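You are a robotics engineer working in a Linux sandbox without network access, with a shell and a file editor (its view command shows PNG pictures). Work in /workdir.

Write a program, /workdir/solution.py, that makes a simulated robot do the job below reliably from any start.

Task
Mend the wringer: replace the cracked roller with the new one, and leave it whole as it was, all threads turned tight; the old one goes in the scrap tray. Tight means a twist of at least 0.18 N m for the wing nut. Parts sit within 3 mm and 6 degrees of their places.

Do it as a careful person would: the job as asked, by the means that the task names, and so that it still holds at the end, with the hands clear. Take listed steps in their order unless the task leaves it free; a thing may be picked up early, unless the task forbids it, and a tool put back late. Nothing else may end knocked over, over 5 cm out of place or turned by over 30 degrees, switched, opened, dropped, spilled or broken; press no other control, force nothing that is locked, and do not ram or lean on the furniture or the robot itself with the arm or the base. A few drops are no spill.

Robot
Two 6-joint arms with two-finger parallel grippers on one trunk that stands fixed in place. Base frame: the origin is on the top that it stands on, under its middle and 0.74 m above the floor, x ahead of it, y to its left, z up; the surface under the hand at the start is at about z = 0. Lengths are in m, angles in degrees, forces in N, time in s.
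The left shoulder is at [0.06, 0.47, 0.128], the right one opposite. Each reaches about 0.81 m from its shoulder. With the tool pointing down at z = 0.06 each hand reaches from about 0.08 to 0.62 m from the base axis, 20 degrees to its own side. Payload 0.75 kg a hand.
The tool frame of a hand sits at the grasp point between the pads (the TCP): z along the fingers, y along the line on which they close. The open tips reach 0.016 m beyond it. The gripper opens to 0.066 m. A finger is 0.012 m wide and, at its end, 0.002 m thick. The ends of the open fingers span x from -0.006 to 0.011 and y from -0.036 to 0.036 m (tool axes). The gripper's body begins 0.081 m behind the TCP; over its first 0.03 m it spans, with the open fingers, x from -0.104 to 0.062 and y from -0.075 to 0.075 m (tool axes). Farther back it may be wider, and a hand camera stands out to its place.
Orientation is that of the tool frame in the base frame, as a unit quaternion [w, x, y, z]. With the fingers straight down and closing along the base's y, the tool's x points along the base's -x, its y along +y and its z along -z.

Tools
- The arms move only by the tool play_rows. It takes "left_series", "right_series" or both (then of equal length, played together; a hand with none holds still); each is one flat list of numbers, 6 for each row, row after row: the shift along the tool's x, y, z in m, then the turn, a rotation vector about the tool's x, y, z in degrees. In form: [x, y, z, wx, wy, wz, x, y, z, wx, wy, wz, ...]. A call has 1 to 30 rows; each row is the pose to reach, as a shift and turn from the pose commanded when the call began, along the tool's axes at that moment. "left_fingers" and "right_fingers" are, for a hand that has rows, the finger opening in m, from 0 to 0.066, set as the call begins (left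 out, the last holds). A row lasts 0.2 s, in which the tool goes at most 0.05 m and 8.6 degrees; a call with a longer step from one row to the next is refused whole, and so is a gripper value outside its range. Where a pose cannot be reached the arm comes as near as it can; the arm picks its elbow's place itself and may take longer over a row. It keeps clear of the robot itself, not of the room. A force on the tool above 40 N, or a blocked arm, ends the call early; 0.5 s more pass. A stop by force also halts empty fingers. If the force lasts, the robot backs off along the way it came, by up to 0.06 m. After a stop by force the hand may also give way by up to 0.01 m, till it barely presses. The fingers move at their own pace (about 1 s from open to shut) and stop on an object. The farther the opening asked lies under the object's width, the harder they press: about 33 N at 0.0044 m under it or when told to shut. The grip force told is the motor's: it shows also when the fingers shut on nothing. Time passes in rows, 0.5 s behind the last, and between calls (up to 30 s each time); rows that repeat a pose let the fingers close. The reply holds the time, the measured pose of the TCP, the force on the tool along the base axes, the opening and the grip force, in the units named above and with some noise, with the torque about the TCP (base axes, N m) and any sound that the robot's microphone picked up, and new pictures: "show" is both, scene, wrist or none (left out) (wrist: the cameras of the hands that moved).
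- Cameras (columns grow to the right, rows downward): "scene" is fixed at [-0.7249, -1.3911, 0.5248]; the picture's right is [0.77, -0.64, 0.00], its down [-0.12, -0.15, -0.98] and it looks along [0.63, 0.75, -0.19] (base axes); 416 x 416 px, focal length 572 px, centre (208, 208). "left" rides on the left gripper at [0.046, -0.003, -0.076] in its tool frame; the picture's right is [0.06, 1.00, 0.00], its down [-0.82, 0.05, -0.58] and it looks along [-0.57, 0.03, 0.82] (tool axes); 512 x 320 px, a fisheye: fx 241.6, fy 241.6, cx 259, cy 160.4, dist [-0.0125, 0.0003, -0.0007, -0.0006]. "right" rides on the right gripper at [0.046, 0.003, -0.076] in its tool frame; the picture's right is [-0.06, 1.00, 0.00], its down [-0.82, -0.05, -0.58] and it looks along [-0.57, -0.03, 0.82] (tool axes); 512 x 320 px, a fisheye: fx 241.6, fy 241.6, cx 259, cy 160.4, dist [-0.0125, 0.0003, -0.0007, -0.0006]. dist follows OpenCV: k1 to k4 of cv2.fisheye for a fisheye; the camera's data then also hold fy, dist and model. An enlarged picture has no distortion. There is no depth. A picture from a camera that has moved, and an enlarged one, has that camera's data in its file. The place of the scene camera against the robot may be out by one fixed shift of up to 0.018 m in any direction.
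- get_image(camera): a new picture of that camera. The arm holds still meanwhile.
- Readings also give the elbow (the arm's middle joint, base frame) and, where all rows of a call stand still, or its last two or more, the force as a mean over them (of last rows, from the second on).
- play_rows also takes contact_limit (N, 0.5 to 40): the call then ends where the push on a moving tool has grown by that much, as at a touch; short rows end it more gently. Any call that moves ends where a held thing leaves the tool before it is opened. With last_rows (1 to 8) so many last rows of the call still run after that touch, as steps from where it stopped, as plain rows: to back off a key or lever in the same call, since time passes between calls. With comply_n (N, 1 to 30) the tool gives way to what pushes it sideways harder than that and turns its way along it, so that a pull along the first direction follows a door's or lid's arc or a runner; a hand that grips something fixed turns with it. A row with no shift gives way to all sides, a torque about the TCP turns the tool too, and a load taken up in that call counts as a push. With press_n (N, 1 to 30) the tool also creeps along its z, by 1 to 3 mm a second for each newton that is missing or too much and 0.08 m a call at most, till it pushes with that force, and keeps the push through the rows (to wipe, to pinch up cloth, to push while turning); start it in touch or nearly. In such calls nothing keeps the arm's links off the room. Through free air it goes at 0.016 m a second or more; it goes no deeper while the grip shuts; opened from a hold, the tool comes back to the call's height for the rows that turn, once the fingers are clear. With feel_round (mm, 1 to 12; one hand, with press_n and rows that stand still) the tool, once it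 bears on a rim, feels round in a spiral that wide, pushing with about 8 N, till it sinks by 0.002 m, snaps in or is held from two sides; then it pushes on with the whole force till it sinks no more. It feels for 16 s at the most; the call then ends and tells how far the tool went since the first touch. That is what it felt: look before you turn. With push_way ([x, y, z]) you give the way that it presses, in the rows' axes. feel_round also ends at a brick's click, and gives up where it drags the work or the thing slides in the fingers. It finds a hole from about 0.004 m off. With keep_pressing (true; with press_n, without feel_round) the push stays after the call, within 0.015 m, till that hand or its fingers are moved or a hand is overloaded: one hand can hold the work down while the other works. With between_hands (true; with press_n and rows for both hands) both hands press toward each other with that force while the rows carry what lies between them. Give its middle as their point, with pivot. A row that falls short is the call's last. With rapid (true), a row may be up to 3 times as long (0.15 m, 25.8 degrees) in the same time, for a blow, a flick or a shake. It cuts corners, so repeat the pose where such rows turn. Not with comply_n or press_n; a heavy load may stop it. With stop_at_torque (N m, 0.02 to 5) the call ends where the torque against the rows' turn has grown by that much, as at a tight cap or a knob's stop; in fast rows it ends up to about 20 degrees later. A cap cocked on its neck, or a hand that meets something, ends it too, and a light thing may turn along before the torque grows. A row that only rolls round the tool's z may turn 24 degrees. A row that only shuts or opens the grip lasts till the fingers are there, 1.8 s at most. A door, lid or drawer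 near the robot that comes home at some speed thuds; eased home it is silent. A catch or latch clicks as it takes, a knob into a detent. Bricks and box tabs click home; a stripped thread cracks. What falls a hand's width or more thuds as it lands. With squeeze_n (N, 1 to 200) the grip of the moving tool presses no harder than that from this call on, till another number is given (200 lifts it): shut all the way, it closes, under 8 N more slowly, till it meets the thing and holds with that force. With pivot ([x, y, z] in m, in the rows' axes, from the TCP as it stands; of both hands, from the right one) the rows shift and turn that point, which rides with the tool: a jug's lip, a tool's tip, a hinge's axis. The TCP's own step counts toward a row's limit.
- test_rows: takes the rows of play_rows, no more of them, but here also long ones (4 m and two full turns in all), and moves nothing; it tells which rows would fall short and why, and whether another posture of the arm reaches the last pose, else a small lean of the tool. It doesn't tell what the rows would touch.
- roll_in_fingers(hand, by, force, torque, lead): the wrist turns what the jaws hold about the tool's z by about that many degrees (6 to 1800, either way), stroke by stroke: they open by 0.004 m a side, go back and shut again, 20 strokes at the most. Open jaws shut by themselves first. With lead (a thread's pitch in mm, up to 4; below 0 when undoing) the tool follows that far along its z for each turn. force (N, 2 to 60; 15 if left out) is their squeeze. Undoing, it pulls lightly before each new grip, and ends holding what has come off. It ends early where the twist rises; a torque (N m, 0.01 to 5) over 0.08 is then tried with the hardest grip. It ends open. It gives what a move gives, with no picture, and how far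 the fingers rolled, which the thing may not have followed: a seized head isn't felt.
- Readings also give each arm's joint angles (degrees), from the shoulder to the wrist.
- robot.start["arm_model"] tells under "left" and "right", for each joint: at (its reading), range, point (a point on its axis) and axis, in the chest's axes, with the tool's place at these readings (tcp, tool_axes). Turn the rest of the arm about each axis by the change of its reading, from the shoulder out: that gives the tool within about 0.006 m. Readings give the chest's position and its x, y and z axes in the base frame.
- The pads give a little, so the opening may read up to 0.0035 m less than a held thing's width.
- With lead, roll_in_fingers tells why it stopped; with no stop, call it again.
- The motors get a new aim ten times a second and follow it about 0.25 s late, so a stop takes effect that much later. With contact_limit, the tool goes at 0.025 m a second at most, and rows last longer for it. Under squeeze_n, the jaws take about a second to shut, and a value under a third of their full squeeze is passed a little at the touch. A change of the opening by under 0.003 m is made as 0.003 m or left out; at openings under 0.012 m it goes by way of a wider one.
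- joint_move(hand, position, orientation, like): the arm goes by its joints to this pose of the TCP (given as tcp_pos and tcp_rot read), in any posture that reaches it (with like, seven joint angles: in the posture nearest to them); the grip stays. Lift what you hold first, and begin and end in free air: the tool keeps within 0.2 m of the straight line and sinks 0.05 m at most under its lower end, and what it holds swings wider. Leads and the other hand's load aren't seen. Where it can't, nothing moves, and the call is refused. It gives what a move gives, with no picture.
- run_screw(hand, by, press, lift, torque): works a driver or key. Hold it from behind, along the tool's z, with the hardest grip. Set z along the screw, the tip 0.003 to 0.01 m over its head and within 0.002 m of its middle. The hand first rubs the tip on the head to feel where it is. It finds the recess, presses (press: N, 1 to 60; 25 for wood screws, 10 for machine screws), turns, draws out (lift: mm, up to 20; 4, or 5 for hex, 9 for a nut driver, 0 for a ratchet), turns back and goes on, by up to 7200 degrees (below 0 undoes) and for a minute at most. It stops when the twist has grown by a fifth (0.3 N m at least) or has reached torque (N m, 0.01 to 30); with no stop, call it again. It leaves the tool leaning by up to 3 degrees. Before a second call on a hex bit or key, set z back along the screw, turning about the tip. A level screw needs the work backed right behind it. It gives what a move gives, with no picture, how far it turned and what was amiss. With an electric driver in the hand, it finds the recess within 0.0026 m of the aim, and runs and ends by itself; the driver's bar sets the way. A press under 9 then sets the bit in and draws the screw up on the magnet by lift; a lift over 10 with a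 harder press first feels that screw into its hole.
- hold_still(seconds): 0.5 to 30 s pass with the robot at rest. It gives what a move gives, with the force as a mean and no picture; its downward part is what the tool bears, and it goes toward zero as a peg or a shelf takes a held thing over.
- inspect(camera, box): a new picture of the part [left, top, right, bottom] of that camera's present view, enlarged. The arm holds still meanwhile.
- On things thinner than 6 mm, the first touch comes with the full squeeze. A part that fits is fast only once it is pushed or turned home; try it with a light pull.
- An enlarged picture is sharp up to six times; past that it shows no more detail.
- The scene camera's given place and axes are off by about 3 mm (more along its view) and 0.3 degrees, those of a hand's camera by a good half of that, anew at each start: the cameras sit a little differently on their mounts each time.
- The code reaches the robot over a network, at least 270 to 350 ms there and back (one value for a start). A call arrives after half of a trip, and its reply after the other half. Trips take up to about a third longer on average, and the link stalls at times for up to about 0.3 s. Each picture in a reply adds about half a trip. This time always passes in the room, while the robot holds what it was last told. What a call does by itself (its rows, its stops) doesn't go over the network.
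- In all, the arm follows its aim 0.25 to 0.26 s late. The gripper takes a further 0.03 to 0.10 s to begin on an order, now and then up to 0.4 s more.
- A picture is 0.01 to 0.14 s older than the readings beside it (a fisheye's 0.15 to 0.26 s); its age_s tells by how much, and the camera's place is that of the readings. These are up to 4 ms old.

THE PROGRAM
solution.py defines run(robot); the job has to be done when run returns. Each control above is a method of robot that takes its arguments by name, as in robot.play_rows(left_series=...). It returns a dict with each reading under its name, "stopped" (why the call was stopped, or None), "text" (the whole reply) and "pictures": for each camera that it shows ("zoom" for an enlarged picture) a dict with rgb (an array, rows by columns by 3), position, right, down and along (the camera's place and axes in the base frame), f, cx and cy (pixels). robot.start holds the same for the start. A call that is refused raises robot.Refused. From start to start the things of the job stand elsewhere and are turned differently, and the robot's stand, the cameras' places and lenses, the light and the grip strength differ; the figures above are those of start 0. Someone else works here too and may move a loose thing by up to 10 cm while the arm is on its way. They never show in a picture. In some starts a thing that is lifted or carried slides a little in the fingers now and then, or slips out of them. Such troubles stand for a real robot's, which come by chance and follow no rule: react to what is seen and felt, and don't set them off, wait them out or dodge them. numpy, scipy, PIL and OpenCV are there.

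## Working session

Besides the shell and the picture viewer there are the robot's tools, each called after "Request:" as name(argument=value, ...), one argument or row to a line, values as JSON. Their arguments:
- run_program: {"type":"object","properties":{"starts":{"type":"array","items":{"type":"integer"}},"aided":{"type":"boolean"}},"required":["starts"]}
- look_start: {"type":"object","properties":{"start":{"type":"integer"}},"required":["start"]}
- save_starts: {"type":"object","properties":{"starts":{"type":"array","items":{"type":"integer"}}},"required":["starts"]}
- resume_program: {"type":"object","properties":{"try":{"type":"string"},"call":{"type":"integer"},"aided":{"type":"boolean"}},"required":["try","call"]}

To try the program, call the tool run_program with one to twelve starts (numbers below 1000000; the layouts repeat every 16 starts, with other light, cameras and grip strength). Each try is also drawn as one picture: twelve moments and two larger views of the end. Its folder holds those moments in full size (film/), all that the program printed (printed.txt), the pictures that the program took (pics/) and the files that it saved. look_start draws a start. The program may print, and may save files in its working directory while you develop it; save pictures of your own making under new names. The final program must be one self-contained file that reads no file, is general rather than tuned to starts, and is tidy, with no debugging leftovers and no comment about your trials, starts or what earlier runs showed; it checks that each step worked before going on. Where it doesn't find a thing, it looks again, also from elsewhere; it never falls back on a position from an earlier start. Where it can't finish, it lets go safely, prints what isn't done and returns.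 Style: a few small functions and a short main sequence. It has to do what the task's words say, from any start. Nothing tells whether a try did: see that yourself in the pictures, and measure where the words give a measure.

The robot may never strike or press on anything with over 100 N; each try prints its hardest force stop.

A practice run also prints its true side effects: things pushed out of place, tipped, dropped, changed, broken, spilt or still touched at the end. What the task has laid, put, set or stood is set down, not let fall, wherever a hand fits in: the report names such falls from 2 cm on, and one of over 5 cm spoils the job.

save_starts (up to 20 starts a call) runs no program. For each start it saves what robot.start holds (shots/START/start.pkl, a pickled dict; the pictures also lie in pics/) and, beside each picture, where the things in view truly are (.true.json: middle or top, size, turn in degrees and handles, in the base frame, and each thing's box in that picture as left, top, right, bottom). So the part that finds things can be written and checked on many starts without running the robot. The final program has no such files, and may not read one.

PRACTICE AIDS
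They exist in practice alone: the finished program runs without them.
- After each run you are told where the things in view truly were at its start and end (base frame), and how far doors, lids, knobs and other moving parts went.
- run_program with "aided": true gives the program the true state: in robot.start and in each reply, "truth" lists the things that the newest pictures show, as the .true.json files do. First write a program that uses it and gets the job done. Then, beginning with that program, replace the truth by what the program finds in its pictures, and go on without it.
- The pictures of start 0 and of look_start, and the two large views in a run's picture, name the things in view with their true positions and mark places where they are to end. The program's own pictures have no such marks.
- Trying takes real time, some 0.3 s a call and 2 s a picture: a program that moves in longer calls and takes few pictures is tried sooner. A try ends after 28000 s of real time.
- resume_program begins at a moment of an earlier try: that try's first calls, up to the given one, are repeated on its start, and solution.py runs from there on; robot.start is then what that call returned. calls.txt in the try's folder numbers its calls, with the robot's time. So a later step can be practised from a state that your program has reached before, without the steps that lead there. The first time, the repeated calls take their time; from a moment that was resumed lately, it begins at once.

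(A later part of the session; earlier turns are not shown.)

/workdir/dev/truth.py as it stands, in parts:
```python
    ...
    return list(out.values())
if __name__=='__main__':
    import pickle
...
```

View /workdir/dev/m_scene.png

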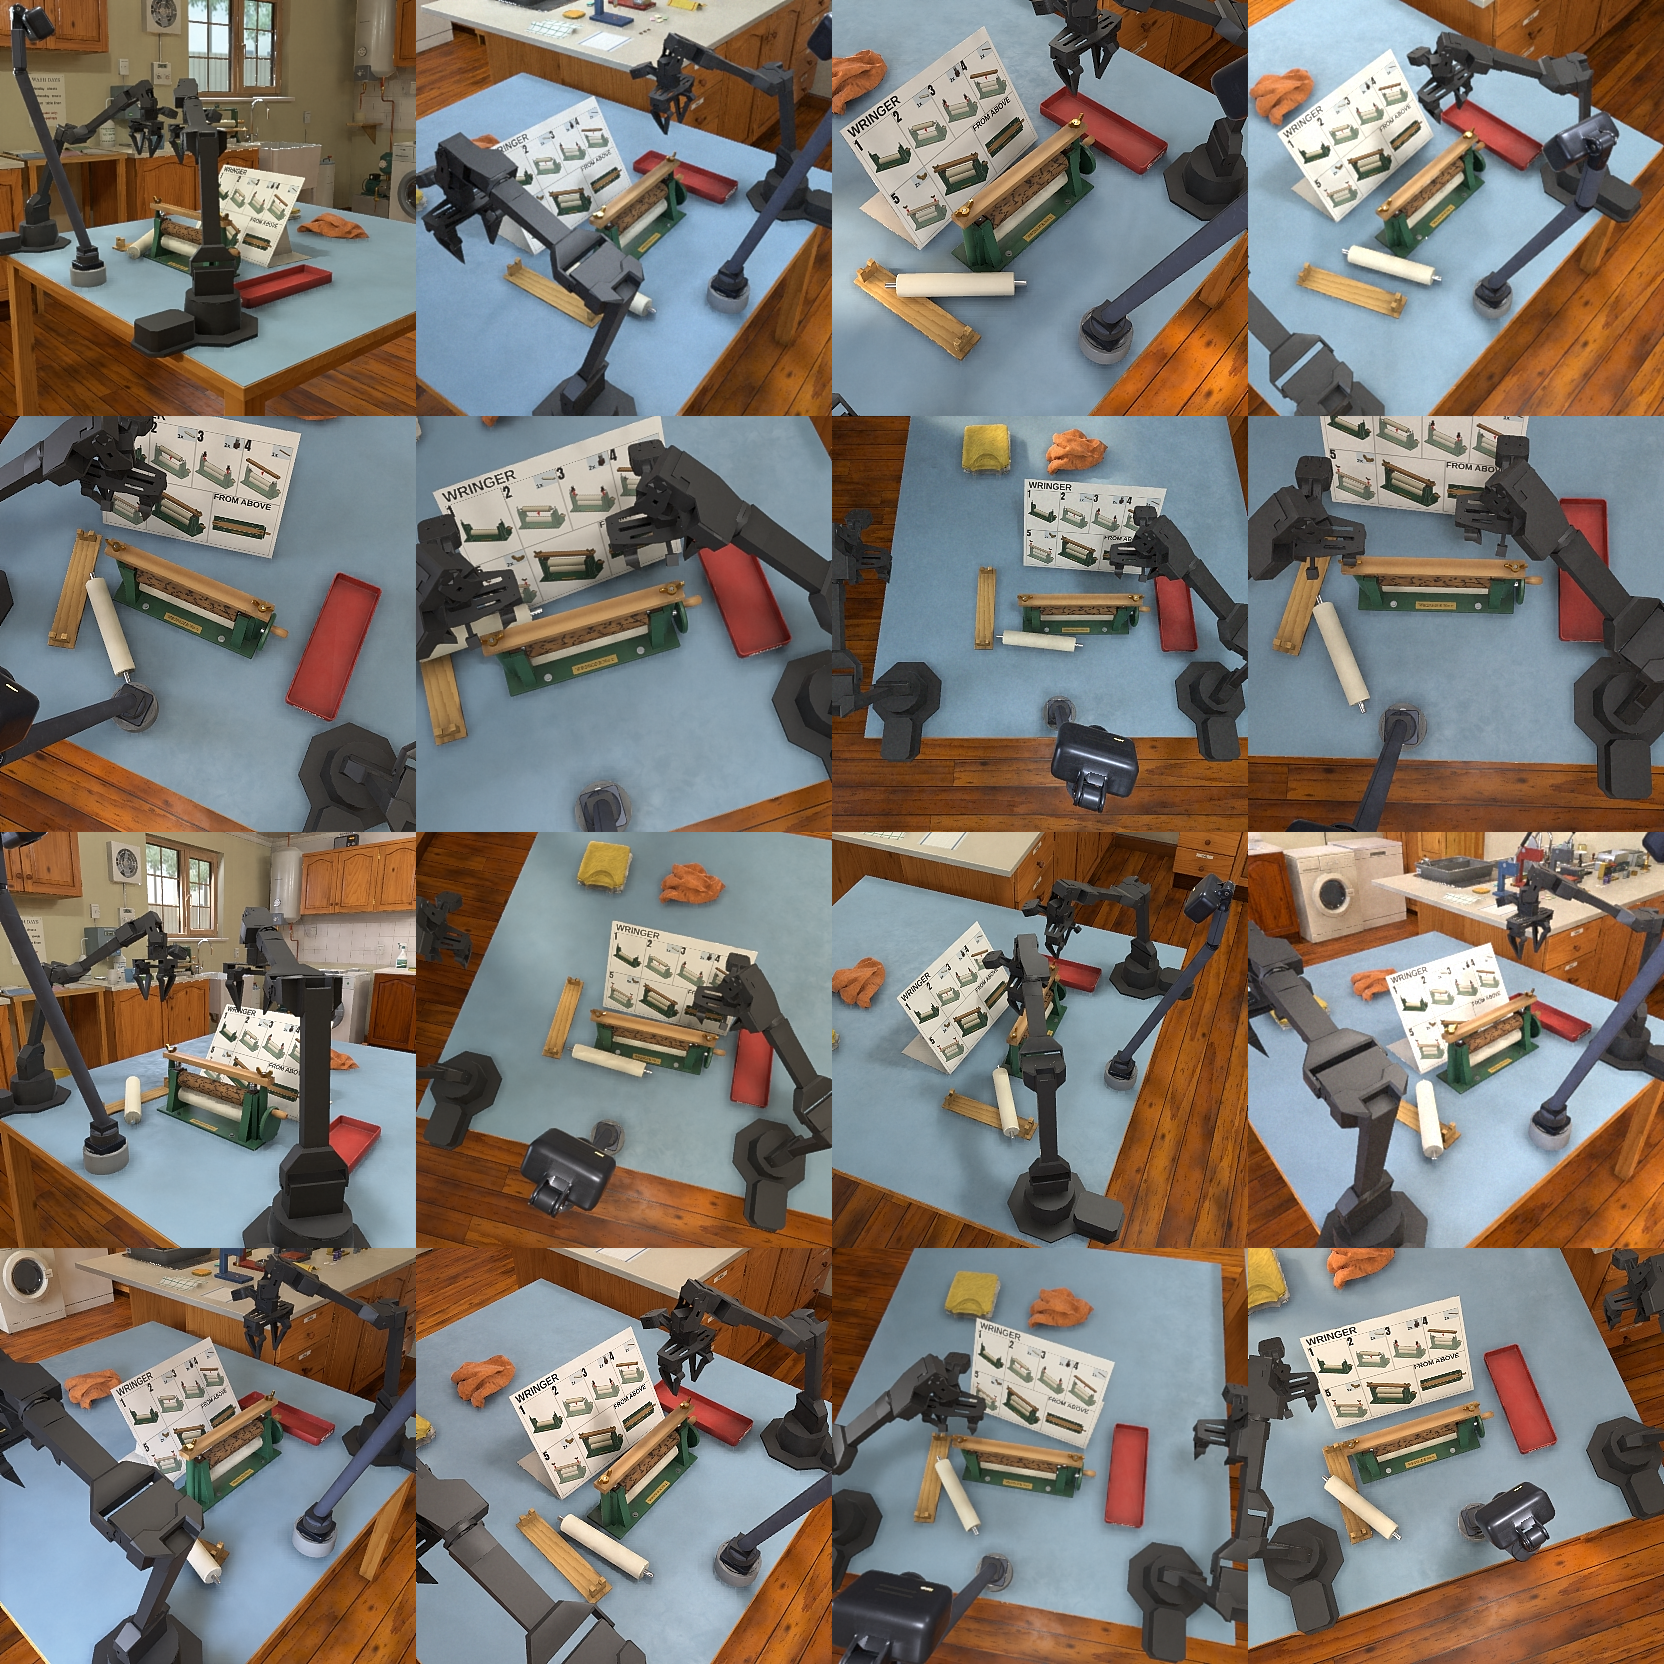

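View /workdir/dev/m_right.png

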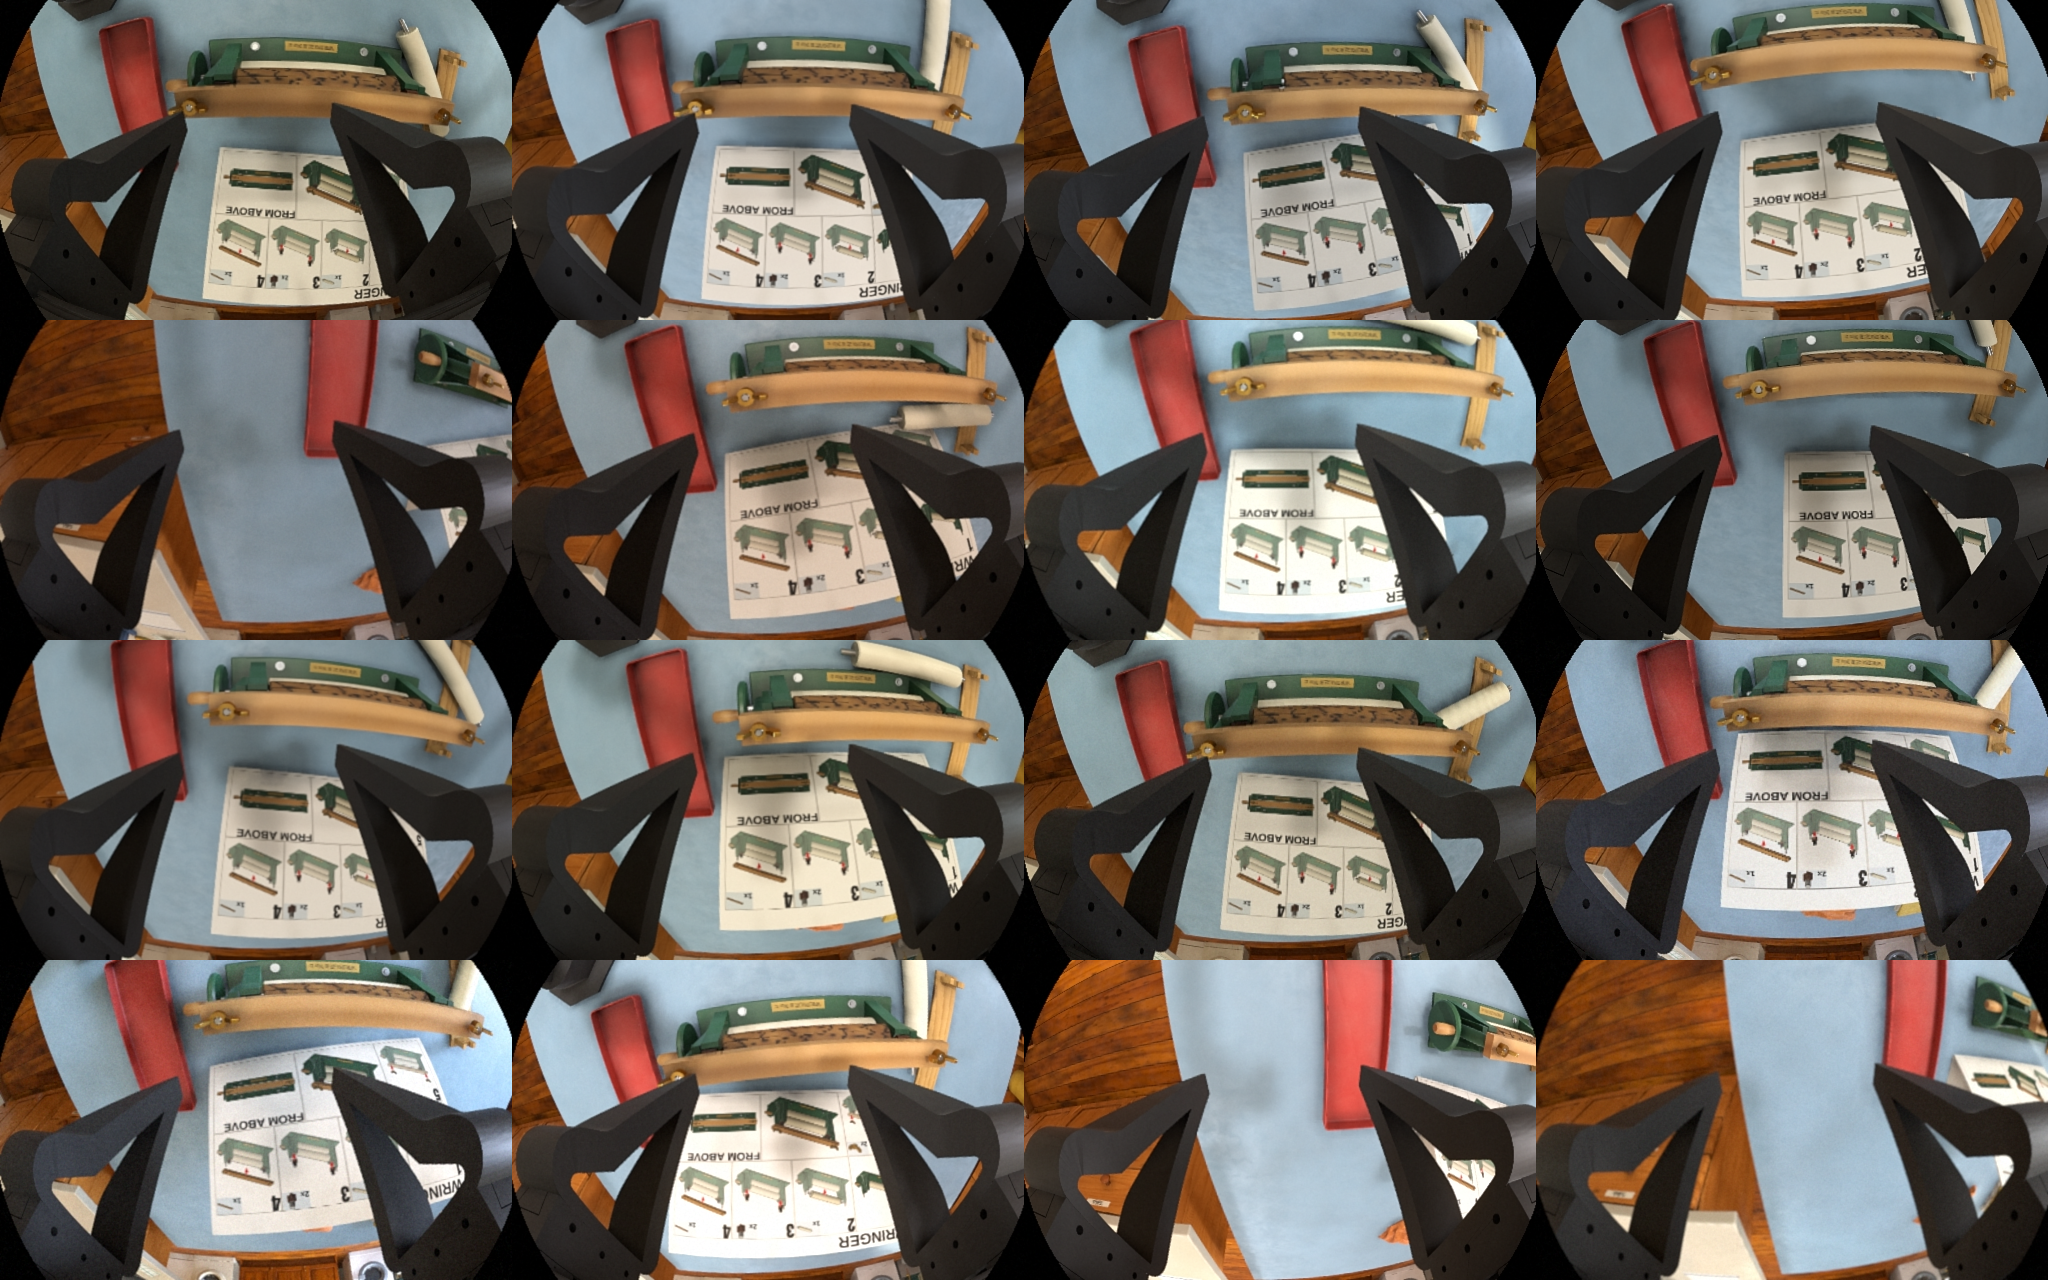

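```bash
cd /workdir; cat > solution.py <<'E'
import numpy as np, cv2, os, sys, pickle
from scipy.spatial.transform import Rotation as Rot
def save(name, pic):
    cv2.imwrite(name+'.png', pic['rgb'][..., ::-1])
def quat(R):
    q=Rot.from_matrix(R).as_quat(); return [float(q[3]),float(q[0]),float(q[1]),float(q[2])]
def run(robot):
    print(os.getcwd(), os.listdir('.'), sys.version, [m for m in dir(robot) if not m.startswith('_')])
    r=robot.inspect(camera='scene', box=[185,55,345,165]); save('z_leaf', r['pictures']['zoom']); print(r['text'], r['pictures']['zoom']['rgb'].shape, {k:v for k,v in r['pictures']['zoom'].items() if k!='rgb'})
    r=robot.inspect(camera='scene', box=[175,165,245,235]); save('z_wl', r['pictures']['zoom'])
    r=robot.inspect(camera='scene', box=[265,165,335,235]); save('z_wr', r['pictures']['zoom'])
    r=robot.inspect(camera='right', box=[180,120,420,310]); save('z_leaf2', r['pictures']['zoom']); print(r['text'], r['pictures']['zoom']['rgb'].shape, {k:v for k,v in r['pictures']['zoom'].items() if k!='rgb'})
    r=robot.inspect(camera='right', box=[180,20,280,100]); save('z_nut', r['pictures']['zoom']); print(r['text'], r['pictures']['zoom']['rgb'].shape, {k:v for k,v in r['pictures']['zoom'].items() if k!='rgb'})
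    r=robot.play_rows(right_series=[0,0,0,0,0,0, 0.03,0,0,0,0,0, 0.06,0,0,0,0,0, 0.09,0,0,0,0,0], show='wrist'); print(r['text']); print(r.keys())
    r=robot.test_rows(right_series=[0,0,0.1,0,0,0, 0.03,0,0.2,0,0,0]); print(r)
    r=robot.hold_still(seconds=1); print(r['text'])
    r=robot.get_image(camera='right'); print(r['text'], r.keys())
E
```

```text
(no output)
```

Request:
run_program(
  starts=[6],
  aided=true,
)

```text
start 6: the program ran to its end; ended at 7 s after 9 calls; force stops 0; side effects: none; picture: runs/002_start6/film.png
truly, at the start (base frame, m): new roller middle [0.228, 0.06, 0.023], turned 83.0 degrees; pressure bar middle [0.31, -0.06, 0.165], turned -90.0 degrees; wing nut middle [0.31, 0.1, 0.184], turned -90.0 degrees; wing nut middle [0.31, -0.22, 0.184], turned -90.0 degrees; cracked roller middle [0.31, -0.06, 0.102], turned -90.0 degrees; scrap top [0.36, -0.39, 0.004], turned -90.0 degrees; wringer handwheel middle [0.31, -0.09, 0.057], turned to 0.0 degrees (shut 0.0, open 360.0); wringer leaflet middle [0.586, -0.103, 0.133], turned -95.0 degrees; scrap tray middle [0.36, -0.39, 0.015], turned -90.0 degrees; roller cradle middle [0.35, 0.24, 0.021], turned 0.0 degrees
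truly, at the end (base frame, m): new roller middle [0.228, 0.06, 0.023], turned 83.0 degrees; pressure bar middle [0.31, -0.06, 0.165], turned -90.0 degrees; sprung bearing middle [0.31, 0.071, 0.13], turned -90.0 degrees; sprung bearing middle [0.31, -0.192, 0.13], turned -90.0 degrees; wing nut middle [0.31, 0.1, 0.184], turned -90.0 degrees; wing nut middle [0.31, -0.22, 0.184], turned -90.0 degrees; cracked roller middle [0.31, -0.06, 0.102], turned -90.0 degrees; wringer handwheel middle [0.31, -0.09, 0.057], turned to 0.0 degrees (shut 0.0, open 360.0); roller cradle middle [0.35, 0.24, 0.021], turned 0.0 degrees; scrap tray middle [0.36, -0.39, 0.015], turned -90.0 degrees
truly, parts that move: wringer handwheel turns from 0 (shut) to 360 (open) degrees: 0 at the start, 0 to 0 on the way, 0 at the end
w is in reach', 'every row is in reach': '', 'truth': [{'name': 'new roller', 'centre': [0.228, 0.06, 0.023], 'size': [0.279, 0.046, 0.046], 'yaw': 83.0, 'tilt': 0, 'foot_top_z': [0.0, 0.046]}, {'name': 'pressure bar', 'centre': [0.31, -0.06, 0.165], 'size': [0.36, 0.034, 0.016], 'yaw': -90.0, 'tilt': 0, 'foot_top_z': [0.157, 0.173]}, {'name': 'sprung bearing', 'centre': [0.31, 0.071, 0.13], 'size': [0.02, 0.024, 0.052], 'yaw': -90.0, 'tilt': 0, 'foot_top_z': [0.104, 0.156]}, {'name': 'sprung bearing', 'centre': [0.31, -0.192, 0.13], 'size': [0.02, 0.024, 0.052], 'yaw': -90.0, 'tilt': 0, 'foot_top_z': [0.104, 0.156]}, {'name': 'wing nut', 'centre': [0.31, 0.1, 0.184], 'size': [0.046, 0.018, 0.022], 'yaw': -90.0, 'tilt': 0, 'foot_top_z': [0.173, 0.195]}, {'name': 'wing nut', 'centre': [0.31, -0.22, 0.184], 'size': [0.046, 0.018, 0.022], 'yaw': -90.0, 'tilt': 0, 'foot_top_z': [0.173, 0.195]}, {'name': 'cracked roller', 'centre': [0.31, -0.06, 0.102], 'size': [0.279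, 0.046, 0.046], 'yaw': -90.0, 'tilt': 0, 'foot_top_z': [0.08, 0.125]}, {'name': 'scrap', 'top': [0.36, -0.39, 0.004], 'size': [0.104, 0.324], 'yaw': -90.0}, {'name': 'wringer handwheel', 'centre': [0.31, -0.09, 0.057], 'handles': [[0.31, -0.269, 0.089]], 'moves': 'turns', 'axis': [0.0, -1.0, 0.0], 'pivot': [0.31, -0.06, 0.056], 'now': 0.0, 'shut_open': [0.0, 360.0]}, {'name': 'roller cradle', 'centre': [0.35, 0.24, 0.021], 'size': [0.29, 0.06, 0.042], 'yaw': 0.0, 'tilt': 0, 'foot_top_z': [0.0, 0.042]}, {'name': 'scrap tray', 'centre': [0.36, -0.39, 0.015], 'size': [0.11, 0.33, 0.03], 'yaw': -90.0, 'tilt': 0, 'foot_top_z': [0.0, 0.03]}], 'pictures': {}}
clock: 6.1
left_tcp_pos: [0.3007, 0.4705, 0.3383]
left_tcp_rot: [-0.008, 0.001, 1.0, 0.0]
left_contact_force: [-0.1, -0.2, -0.3]
left_mean force: [0.03, 0.12, 0.12]
left_wrist_torque: [0.01, 0.04, -0.01]
left_grip_width: 0.066
left_grasp_force: 0.0
left_joint angles: [-0.1, -18.1, 0.0, 87.4, 0.0, 111.7, -0.3]
left_elbow: [0.023, 0.4698, 0.4321]
right_tcp_pos: [0.2154, -0.178, 0.3415]
right_tcp_rot: [-0.003, -0.001, 1.0, -0.009]
right_contact_force: [2.0, 3.9, 3.5]
right_mean force: [2.67, 4.0, 2.97]
right_wrist_torque: [0.01, -0.07, 0.04]
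right_grip_width: 0.066
right_grasp_force: 0.1
right_joint angles: [62.1, -0.5, 0.0, 68.4, -0.1, 113.3, 61.8]
right_elbow: [0.087, -0.4199, 0.4291]
chest position: [0.0002, 0.0, 0.128]
chest axes: [[1.0, 0.0, 0.0], [0.0, 1.0, 0.0], [0.0, 0.0, 1.0]]
taken dict_keys(['stopped', 'text', 'taken', 'truth', 'pictures'])
```

```bash
cd /workdir; ls -R runs/002_start6; cut -c1-900 runs/002_start6/printed.txt | head -60; cat runs/002_start6/calls.txt
```

```text
runs/002_start6:
calls.txt
film
film.png
pics
printed.txt
solution.py
z_leaf.png
z_leaf2.png
z_nut.png
z_wl.png
z_wr.png

runs/002_start6/film:
00_0s.png
01_0s.png
02_0s.png
03_6s.png
04_6s.png
05_6s.png
06_6s.png
07_6s.png
08_6s.png
09_7s.png
10_7s.png
11_7s.png

runs/002_start6/pics:
000_left.json
000_left.png
000_right.json
000_right.png
000_scene.json
000_scene.png
001_zoom.json
001_zoom.png
002_zoom.json
002_zoom.png
003_zoom.json
003_zoom.png
004_zoom.json
004_zoom.png
005_zoom.json
005_zoom.png
006_right.json
006_right.png
010_right.json
010_right.png
/workdir/runs/002_start6 ['.link', 'solution.py', 'printed.txt', 'pics'] 3.13.15 (main, Aug  5 2026, 12:25:43) [GCC 15.3.0] ['Refused', 'start']
2.60 times; it has an f, cx and cy of its own (416, 416, 3) {'position': array([-0.1119,  0.0539,  1.1947]), 'right': array([-0.0062, -1.    ,  0.    ]), 'down': array([-0.9461,  0.0059, -0.3238]), 'along': array([ 0.3237, -0.002 , -0.9461]), 'f': 975.5, 'cx': 59.8, 'cy': 462.8, 'age_s': 0.043}
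1.56 times; it has an f, cx and cy of its own (512, 512, 3) {'position': array([ 0.2597, -0.1762,  0.42  ]), 'right': array([ 0.0573,  0.9983, -0.0146]), 'down': array([ 0.8229, -0.039 ,  0.5668]), 'along': array([ 0.5653, -0.0445, -0.8237]), 'f': 376.8, 'cx': 149.4, 'cy': 125.3, 'age_s': 0.162}
4.34 times; it has an f, cx and cy of its own (512, 512, 3) {'position': array([ 0.2597, -0.1762,  0.42  ]), 'right': array([ 0.0573,  0.9983, -0.0146]), 'down': array([ 0.8229, -0.039 ,  0.5668]), 'along': array([ 0.5653, -0.0445, -0.8237]), 'f': 1049.2, 'cx': 407.9, 'cy': 752.9, 'age_s': 0.155}
clock: 3.8
left_tcp_pos: [0.3006, 0.4705, 0.3383]
left_tcp_rot: [-0.008, 0.001, 1.0, 0.0]
left_contact_force: [0.1, -0.7, 0.4]
left_wrist_torque: [-0.02, 0.03, -0.01]
left_grip_width: 0.066
left_grasp_force: 0.0
left_joint angles: [-0.1, -18.1, 0.0, 87.4, 0.0, 111.7, -0.3]
left_elbow: [0.023, 0.4698, 0.4321]
right_tcp_pos: [0.2157, -0.1777, 0.3415]
right_tcp_rot: [-0.003, -0.002, 1.0, -0.009]
right_contact_force: [3.9, 5.2, 3.8]
right_wrist_torque: [0.01, 0.0, 0.06]
right_grip_width: 0.066
right_grasp_force: 0.1
right_joint angles: [62.0, -0.5, 0.0, 68.3, -0.1, 113.2, 61.8]
right_elbow: [0.087, -0.4199, 0.4291]
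right joints allow a turn about the tool's z of: [110.0, -230.0]
chest position: [0.0002, 0.0, 0.128]
chest axes: [[1.0, 0.0, 0.0], [0.0, 1.0, 0.0], [0.0, 0.0, 1.0]]
dict_keys(['stopped', 'text', 'clock', 'left_tcp_pos', 'left_tcp_rot', 'left_contact_force', 'left_wrist_torque', 'left_grip_width', 'left_grasp_force', 'left_joint angles', 'left_elbow', 'right_tcp_pos', 'right_tcp_rot', 'right_contact_force', 'right_wrist_torque', 'right_grip_width', 'right_grasp_force', 'right_joint angles', 'right_elbow', "right joints allow a turn about the tool's z of", 'chest position', 'chest axes', 'truth', 'pictures'])
{'stopped': None, 'text': 'every row is in reach', 'every row is in reach': '', 'truth': [{'name': 'new roller', 'centre': [0.228, 0.06, 0.023], 'size': [0.279, 0.046, 0.046], 'yaw': 83.0, 'tilt': 0, 'foot_top_z': [0.0, 0.046]}, {'name': 'pressure bar', 'centre': [0.31, -0.06, 0.165], 'size': [0.36, 0.034, 0.016], 'yaw': -90.0, 'tilt': 0, 'foot_top_z': [0.157, 0.173]}, {'name': 'sprung bearing', 'centre': [0.31, 0.071, 0.13], 'size': [0.02, 0.024, 0.052], 'yaw': -90.0, 'tilt': 0, 'foot_top_z': [0.104, 0.156]}, {'name': 'sprung bearing', 'centre': [0.31, -0.192, 0.13], 'size': [0.02, 0.024, 0.052], 'yaw': -90.0, 'tilt': 0, 'foot_top_z': [0.104, 0.156]}, {'name': 'wing nut', 'centre': [0.31, 0.1, 0.184], 'size': [0.046, 0.018, 0.022], 'yaw': -90.0, 'tilt': 0, 'foot_top_z': [0.173, 0.195]}, {'name': 'wing nut', 'centre': [0.31, -0.22, 0.184], 'size': [0.046, 0.018, 0.022], 'yaw': -90.0, 'ti
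clock: 6.1
left_tcp_pos: [0.3007, 0.4705, 0.3383]
left_tcp_rot: [-0.008, 0.001, 1.0, 0.0]
left_contact_force: [-0.1, -0.2, -0.3]
left_mean force: [0.03, 0.12, 0.12]
left_wrist_torque: [0.01, 0.04, -0.01]
left_grip_width: 0.066
left_grasp_force: 0.0
left_joint angles: [-0.1, -18.1, 0.0, 87.4, 0.0, 111.7, -0.3]
left_elbow: [0.023, 0.4698, 0.4321]
right_tcp_pos: [0.2154, -0.178, 0.3415]
right_tcp_rot: [-0.003, -0.001, 1.0, -0.009]
right_contact_force: [2.0, 3.9, 3.5]
right_mean force: [2.67, 4.0, 2.97]
right_wrist_torque: [0.01, -0.07, 0.04]
right_grip_width: 0.066
right_grasp_force: 0.1
right_joint angles: [62.1, -0.5, 0.0, 68.4, -0.1, 113.3, 61.8]
right_elbow: [0.087, -0.4199, 0.4291]
chest position: [0.0002, 0.0, 0.128]
chest axes: [[1.0, 0.0, 0.0], [0.0, 1.0, 0.0], [0.0, 0.0, 1.0]]
taken dict_keys(['stopped', 'text', 'taken', 'truth', 'pictures'])
1 0.2 s inspect
2 0.6 s inspect
3 1.1 s inspect
4 1.5 s inspect
5 2.0 s inspect
6 3.8 s play_rows
7 4.3 s test_rows
8 6.1 s hold_still
9 6.4 s get_image
```

```bash
cd /workdir; cat > dev/mont.py <<'E'
import sys,cv2,numpy as np
def mont(files,out,cols=3,h=None):
    ims=[cv2.imread(f) for f in files]
    H=h or max(i.shape[0] for i in ims)
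    ims=[cv2.resize(i,(int(i.shape[1]*H/i.shape[0]),H),interpolation=cv2.INTER_CUBIC if H>i.shape[0] else cv2.INTER_AREA) for i in ims]
    W=max(i.shape[1] for i in ims)
    for i,f in zip(ims,files): cv2.putText(i,f.split('/')[-1][:-4],(3,14),0,0.5,(0,255,255),1)
    ims=[np.pad(i,((0,0),(0,W-i.shape[1]),(0,0))) for i in ims]
    while len(ims)%cols: ims.append(np.zeros_like(ims[0]))
    cv2.imwrite(out,np.vstack([np.hstack(ims[k:k+cols]) for k in range(0,len(ims),cols)]))
if __name__=='__main__':
    mont(sys.argv[3:],'/workdir/dev/m.png',int(sys.argv[1]),int(sys.argv[2]) or None)
E
python3 dev/mont.py 3 600 runs/002_start6/z_*.png
```

```text
(no output)
```

View /workdir/dev/m.png

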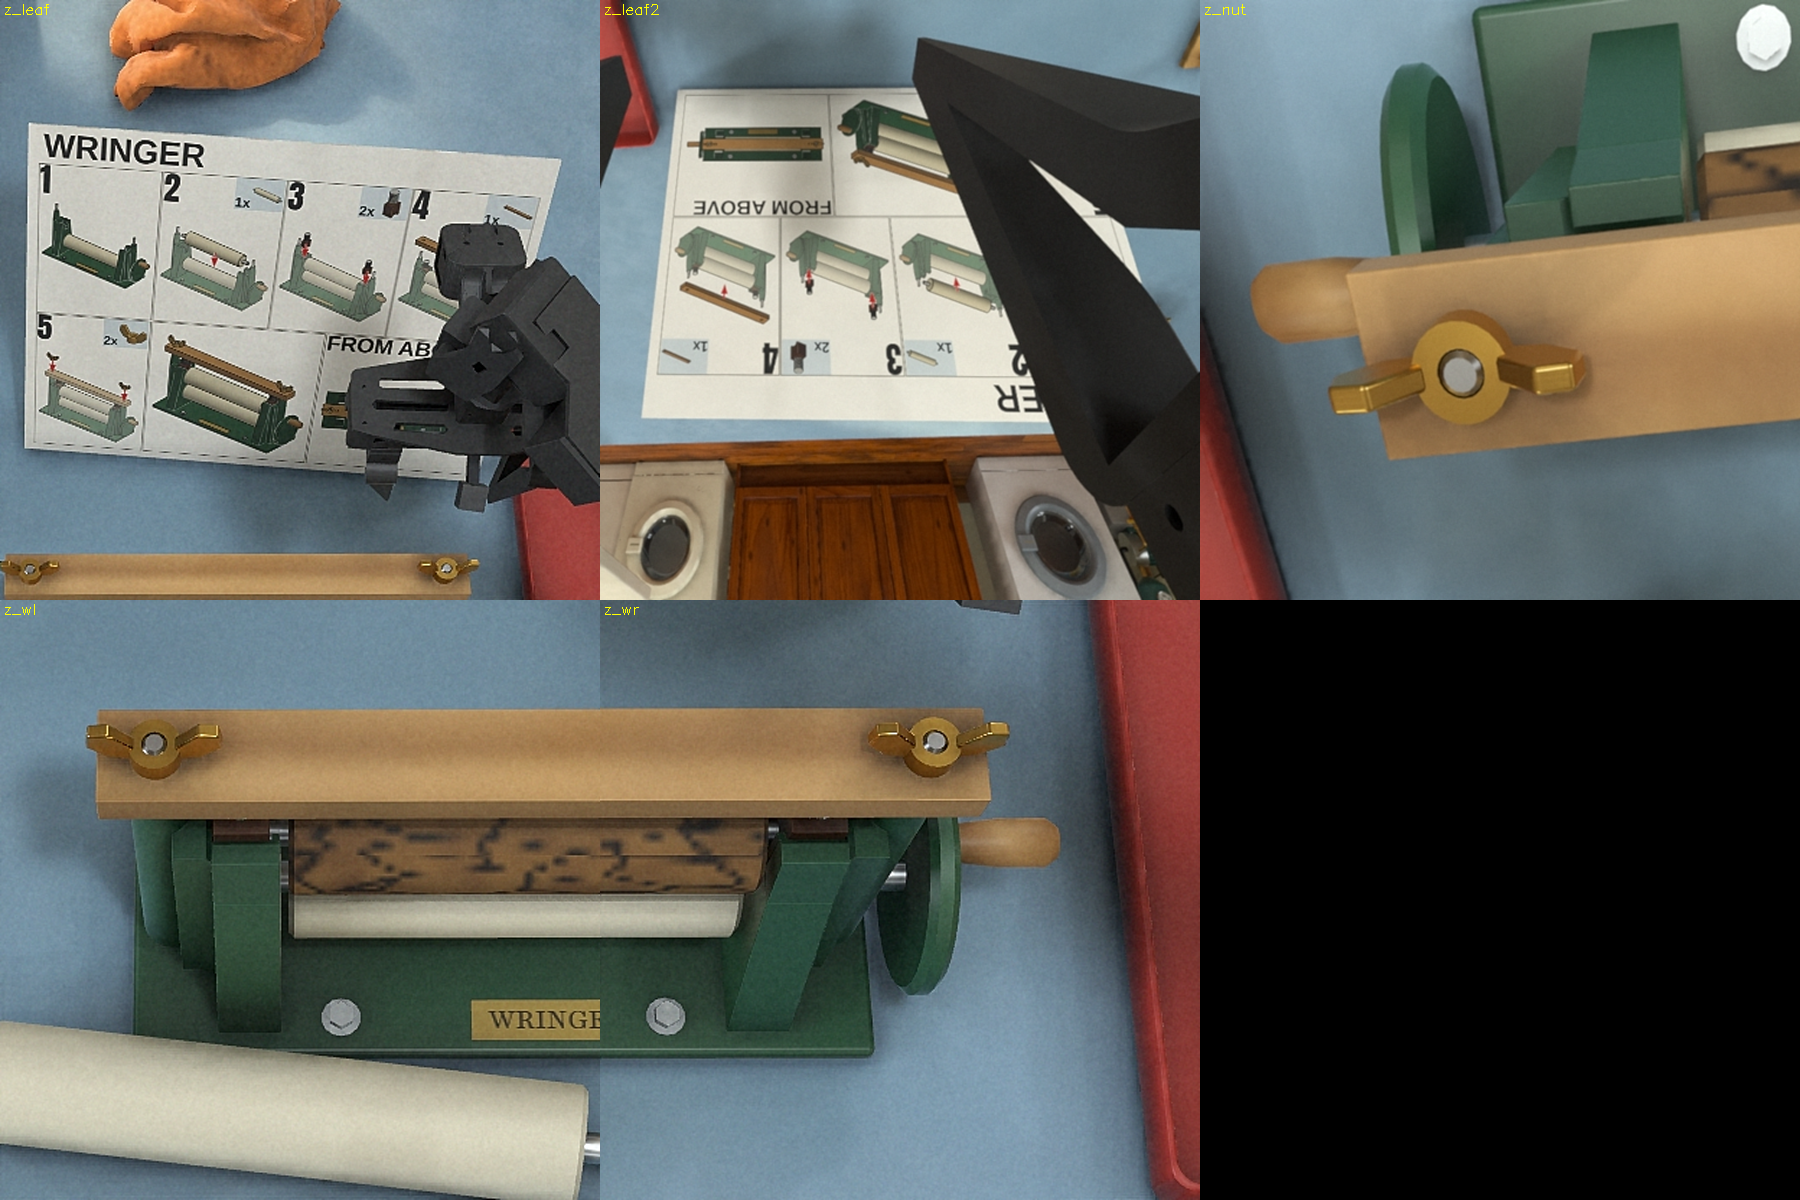

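```bash
cd /workdir; cat > solution.py <<'E'
import numpy as np, cv2, os, sys, pickle
def proj(p,X):
    d=np.array(X)-p['position']; z=d@p['along']
    return np.array([p['cx']+p['f']*(d@p['right'])/z, p['cy']+p['f']*(d@p['down'])/z])
def run(robot):
    T={t['name']:t for t in robot.start['truth']}
    c=np.array(T['pressure bar']['centre']); sc=robot.start['pictures']['scene']
    for name,X in (('Lt',c+[0,.145,-.02]),('Lb',c+[0,.145,-.11]),('Rt',c+[0,-.145,-.02]),('Rb',c+[0,-.16,-.11])):
        u=np.round(proj(sc,X)).astype(int)
        r=robot.inspect(camera='scene', box=[int(u[0]-36),int(u[1]-36),int(u[0]+36),int(u[1]+36)])
        cv2.imwrite('z_'+name+'.png', r['pictures']['zoom']['rgb'][..., ::-1])
E
```

```text
(no output)
```

Request:
run_program(
  starts=[8,11,2],
  aided=true,
)

```text
start 8: the program ran to its end; ended at 2 s after 4 calls; force stops 0; side effects: none; picture: runs/003_start8/film.png
truly, at the start (base frame, m): new roller middle [0.224, 0.183, 0.031], turned -129.0 degrees; pressure bar middle [0.31, -0.06, 0.165], turned -90.0 degrees; sprung bearing middle [0.31, 0.071, 0.13], turned -90.0 degrees; sprung bearing middle [0.31, -0.192, 0.13], turned -90.0 degrees; wing nut middle [0.31, 0.1, 0.184], turned -90.0 degrees; wing nut middle [0.31, -0.22, 0.184], turned -90.0 degrees; cracked roller middle [0.31, -0.06, 0.102], turned -90.0 degrees; scrap top [0.36, -0.39, 0.004], turned -90.0 degrees; wringer handwheel middle [0.31, -0.09, 0.057], turned to 0.0 degrees (shut 0.0, open 360.0); roller cradle middle [0.263, 0.212, 0.021], turned -5.0 degrees; scrap tray middle [0.36, -0.39, 0.015], turned -90.0 degrees; wringer leaflet middle [0.576, -0.046, 0.133], turned -96.0 degrees
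truly, at the end (base frame, m): new roller middle [0.224, 0.183, 0.031], turned -129.0 degrees; pressure bar middle [0.31, -0.06, 0.165], turned -90.0 degrees; sprung bearing middle [0.31, 0.071, 0.13], turned -90.0 degrees; sprung bearing middle [0.31, -0.192, 0.13], turned -90.0 degrees; wing nut middle [0.31, 0.1, 0.184], turned -90.0 degrees; wing nut middle [0.31, -0.22, 0.184], turned -90.0 degrees; cracked roller middle [0.31, -0.06, 0.102], turned -90.0 degrees; scrap top [0.36, -0.39, 0.004], turned -90.0 degrees; wringer handwheel middle [0.31, -0.09, 0.057], turned to 0.0 degrees (shut 0.0, open 360.0); roller cradle middle [0.263, 0.212, 0.021], turned -5.0 degrees; scrap tray middle [0.36, -0.39, 0.015], turned -90.0 degrees; wringer leaflet middle [0.576, -0.046, 0.133], turned -96.0 degrees
truly, parts that move: wringer handwheel turns from 0 (shut) to 360 (open) degrees: 0 at the start, 0 to 0 on the way, 0 at the end

start 11: the program ran to its end; ended at 2 s after 4 calls; force stops 0; side effects: none; picture: runs/003_start11/film.png
truly, at the start (base frame, m): new roller middle [0.226, 0.201, 0.031], turned -33.0 degrees; pressure bar middle [0.31, -0.11, 0.165], turned -90.0 degrees; sprung bearing middle [0.31, 0.021, 0.13], turned -90.0 degrees; sprung bearing middle [0.31, -0.242, 0.13], turned -90.0 degrees; wing nut middle [0.31, 0.05, 0.184], turned -90.0 degrees; wing nut middle [0.31, -0.27, 0.184], turned -90.0 degrees; cracked roller middle [0.31, -0.11, 0.102], turned -90.0 degrees; scrap top [0.36, -0.44, 0.004], turned -90.0 degrees; wringer handwheel middle [0.31, -0.14, 0.057], turned to 0.0 degrees (shut 0.0, open 360.0); wringer leaflet middle [0.492, -0.12, 0.133], turned -91.0 degrees; roller cradle middle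 [0.28, 0.219, 0.021], turned 11.0 degrees; scrap tray middle [0.36, -0.44, 0.015], turned -90.0 degrees
truly, at the end (base frame, m): new roller middle [0.226, 0.201, 0.031], turned -33.0 degrees; pressure bar middle [0.31, -0.11, 0.165], turned -90.0 degrees; sprung bearing middle [0.31, 0.021, 0.13], turned -90.0 degrees; sprung bearing middle [0.31, -0.242, 0.13], turned -90.0 degrees; wing nut middle [0.31, 0.05, 0.184], turned -90.0 degrees; wing nut middle [0.31, -0.27, 0.184], turned -90.0 degrees; cracked roller middle [0.31, -0.11, 0.102], turned -90.0 degrees; scrap top [0.36, -0.44, 0.004], turned -90.0 degrees; wringer handwheel middle [0.31, -0.14, 0.057], turned to 0.0 degrees (shut 0.0, open 360.0); wringer leaflet middle [0.492, -0.12, 0.133], turned -91.0 degrees; roller cradle middle [0.28, 0.219, 0.021], turned 11.0 degrees; scrap tray middle [0.36, -0.44, 0.015], turned -90.0 degrees
truly, parts that move: wringer handwheel turns from 0 (shut) to 360 (open) degrees: 0 at the start, 0 to 0 on the way, 0 at the end

start 2: the program ran to its end; ended at 2 s after 4 calls; force stops 0; side effects: none; picture: runs/003_start2/film.png
truly, at the start (base frame, m): new roller middle [0.285, 0.117, 0.028], turned -135.0 degrees; pressure bar middle [0.31, -0.11, 0.165], turned -90.0 degrees; sprung bearing middle [0.31, 0.022, 0.13], turned -90.0 degrees; sprung bearing middle [0.31, -0.242, 0.13], turned -90.0 degrees; wing nut middle [0.31, 0.05, 0.184], turned -90.0 degrees; wing nut middle [0.31, -0.27, 0.184], turned -90.0 degrees; cracked roller middle [0.31, -0.11, 0.102], turned -90.0 degrees; scrap top [0.36, -0.44, 0.004], turned -90.0 degrees; wringer handwheel middle [0.31, -0.14, 0.057], turned to 0.0 degrees (shut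 0.0, open 360.0); wringer leaflet middle [0.535, -0.097, 0.133], turned -84.0 degrees; scrap tray middle [0.36, -0.44, 0.015], turned -90.0 degrees; roller cradle middle [0.317, 0.201, 0.021], turned 6.0 degrees
truly, at the end (base frame, m): new roller middle [0.285, 0.117, 0.028], turned -135.0 degrees; pressure bar middle [0.31, -0.11, 0.165], turned -90.0 degrees; sprung bearing middle [0.31, 0.022, 0.13], turned -90.0 degrees; sprung bearing middle [0.31, -0.242, 0.13], turned -90.0 degrees; wing nut middle [0.31, 0.05, 0.184], turned -90.0 degrees; wing nut middle [0.31, -0.27, 0.184], turned -90.0 degrees; cracked roller middle [0.31, -0.11, 0.102], turned -90.0 degrees; scrap top [0.36, -0.44, 0.004], turned -90.0 degrees; wringer handwheel middle [0.31, -0.14, 0.057], turned to 0.0 degrees (shut 0.0, open 360.0); wringer leaflet middle [0.535, -0.097, 0.133], turned -84.0 degrees; scrap tray middle [0.36, -0.44, 0.015], turned -90.0 degrees; roller cradle middle [0.317, 0.201, 0.021], turned 6.0 degrees
truly, parts that move: wringer handwheel turns from 0 (shut) to 360 (open) degrees: 0 at the start, 0 to 0 on the way, 0 at the end
```

```bash
cd /workdir; ls runs; python3 dev/mont.py 4 500 runs/*_start8/z_*.png runs/*_start11/z_*.png runs/*_start2/z_*.png
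```

```text
002_start6
003_start11
003_start2
003_start8
```

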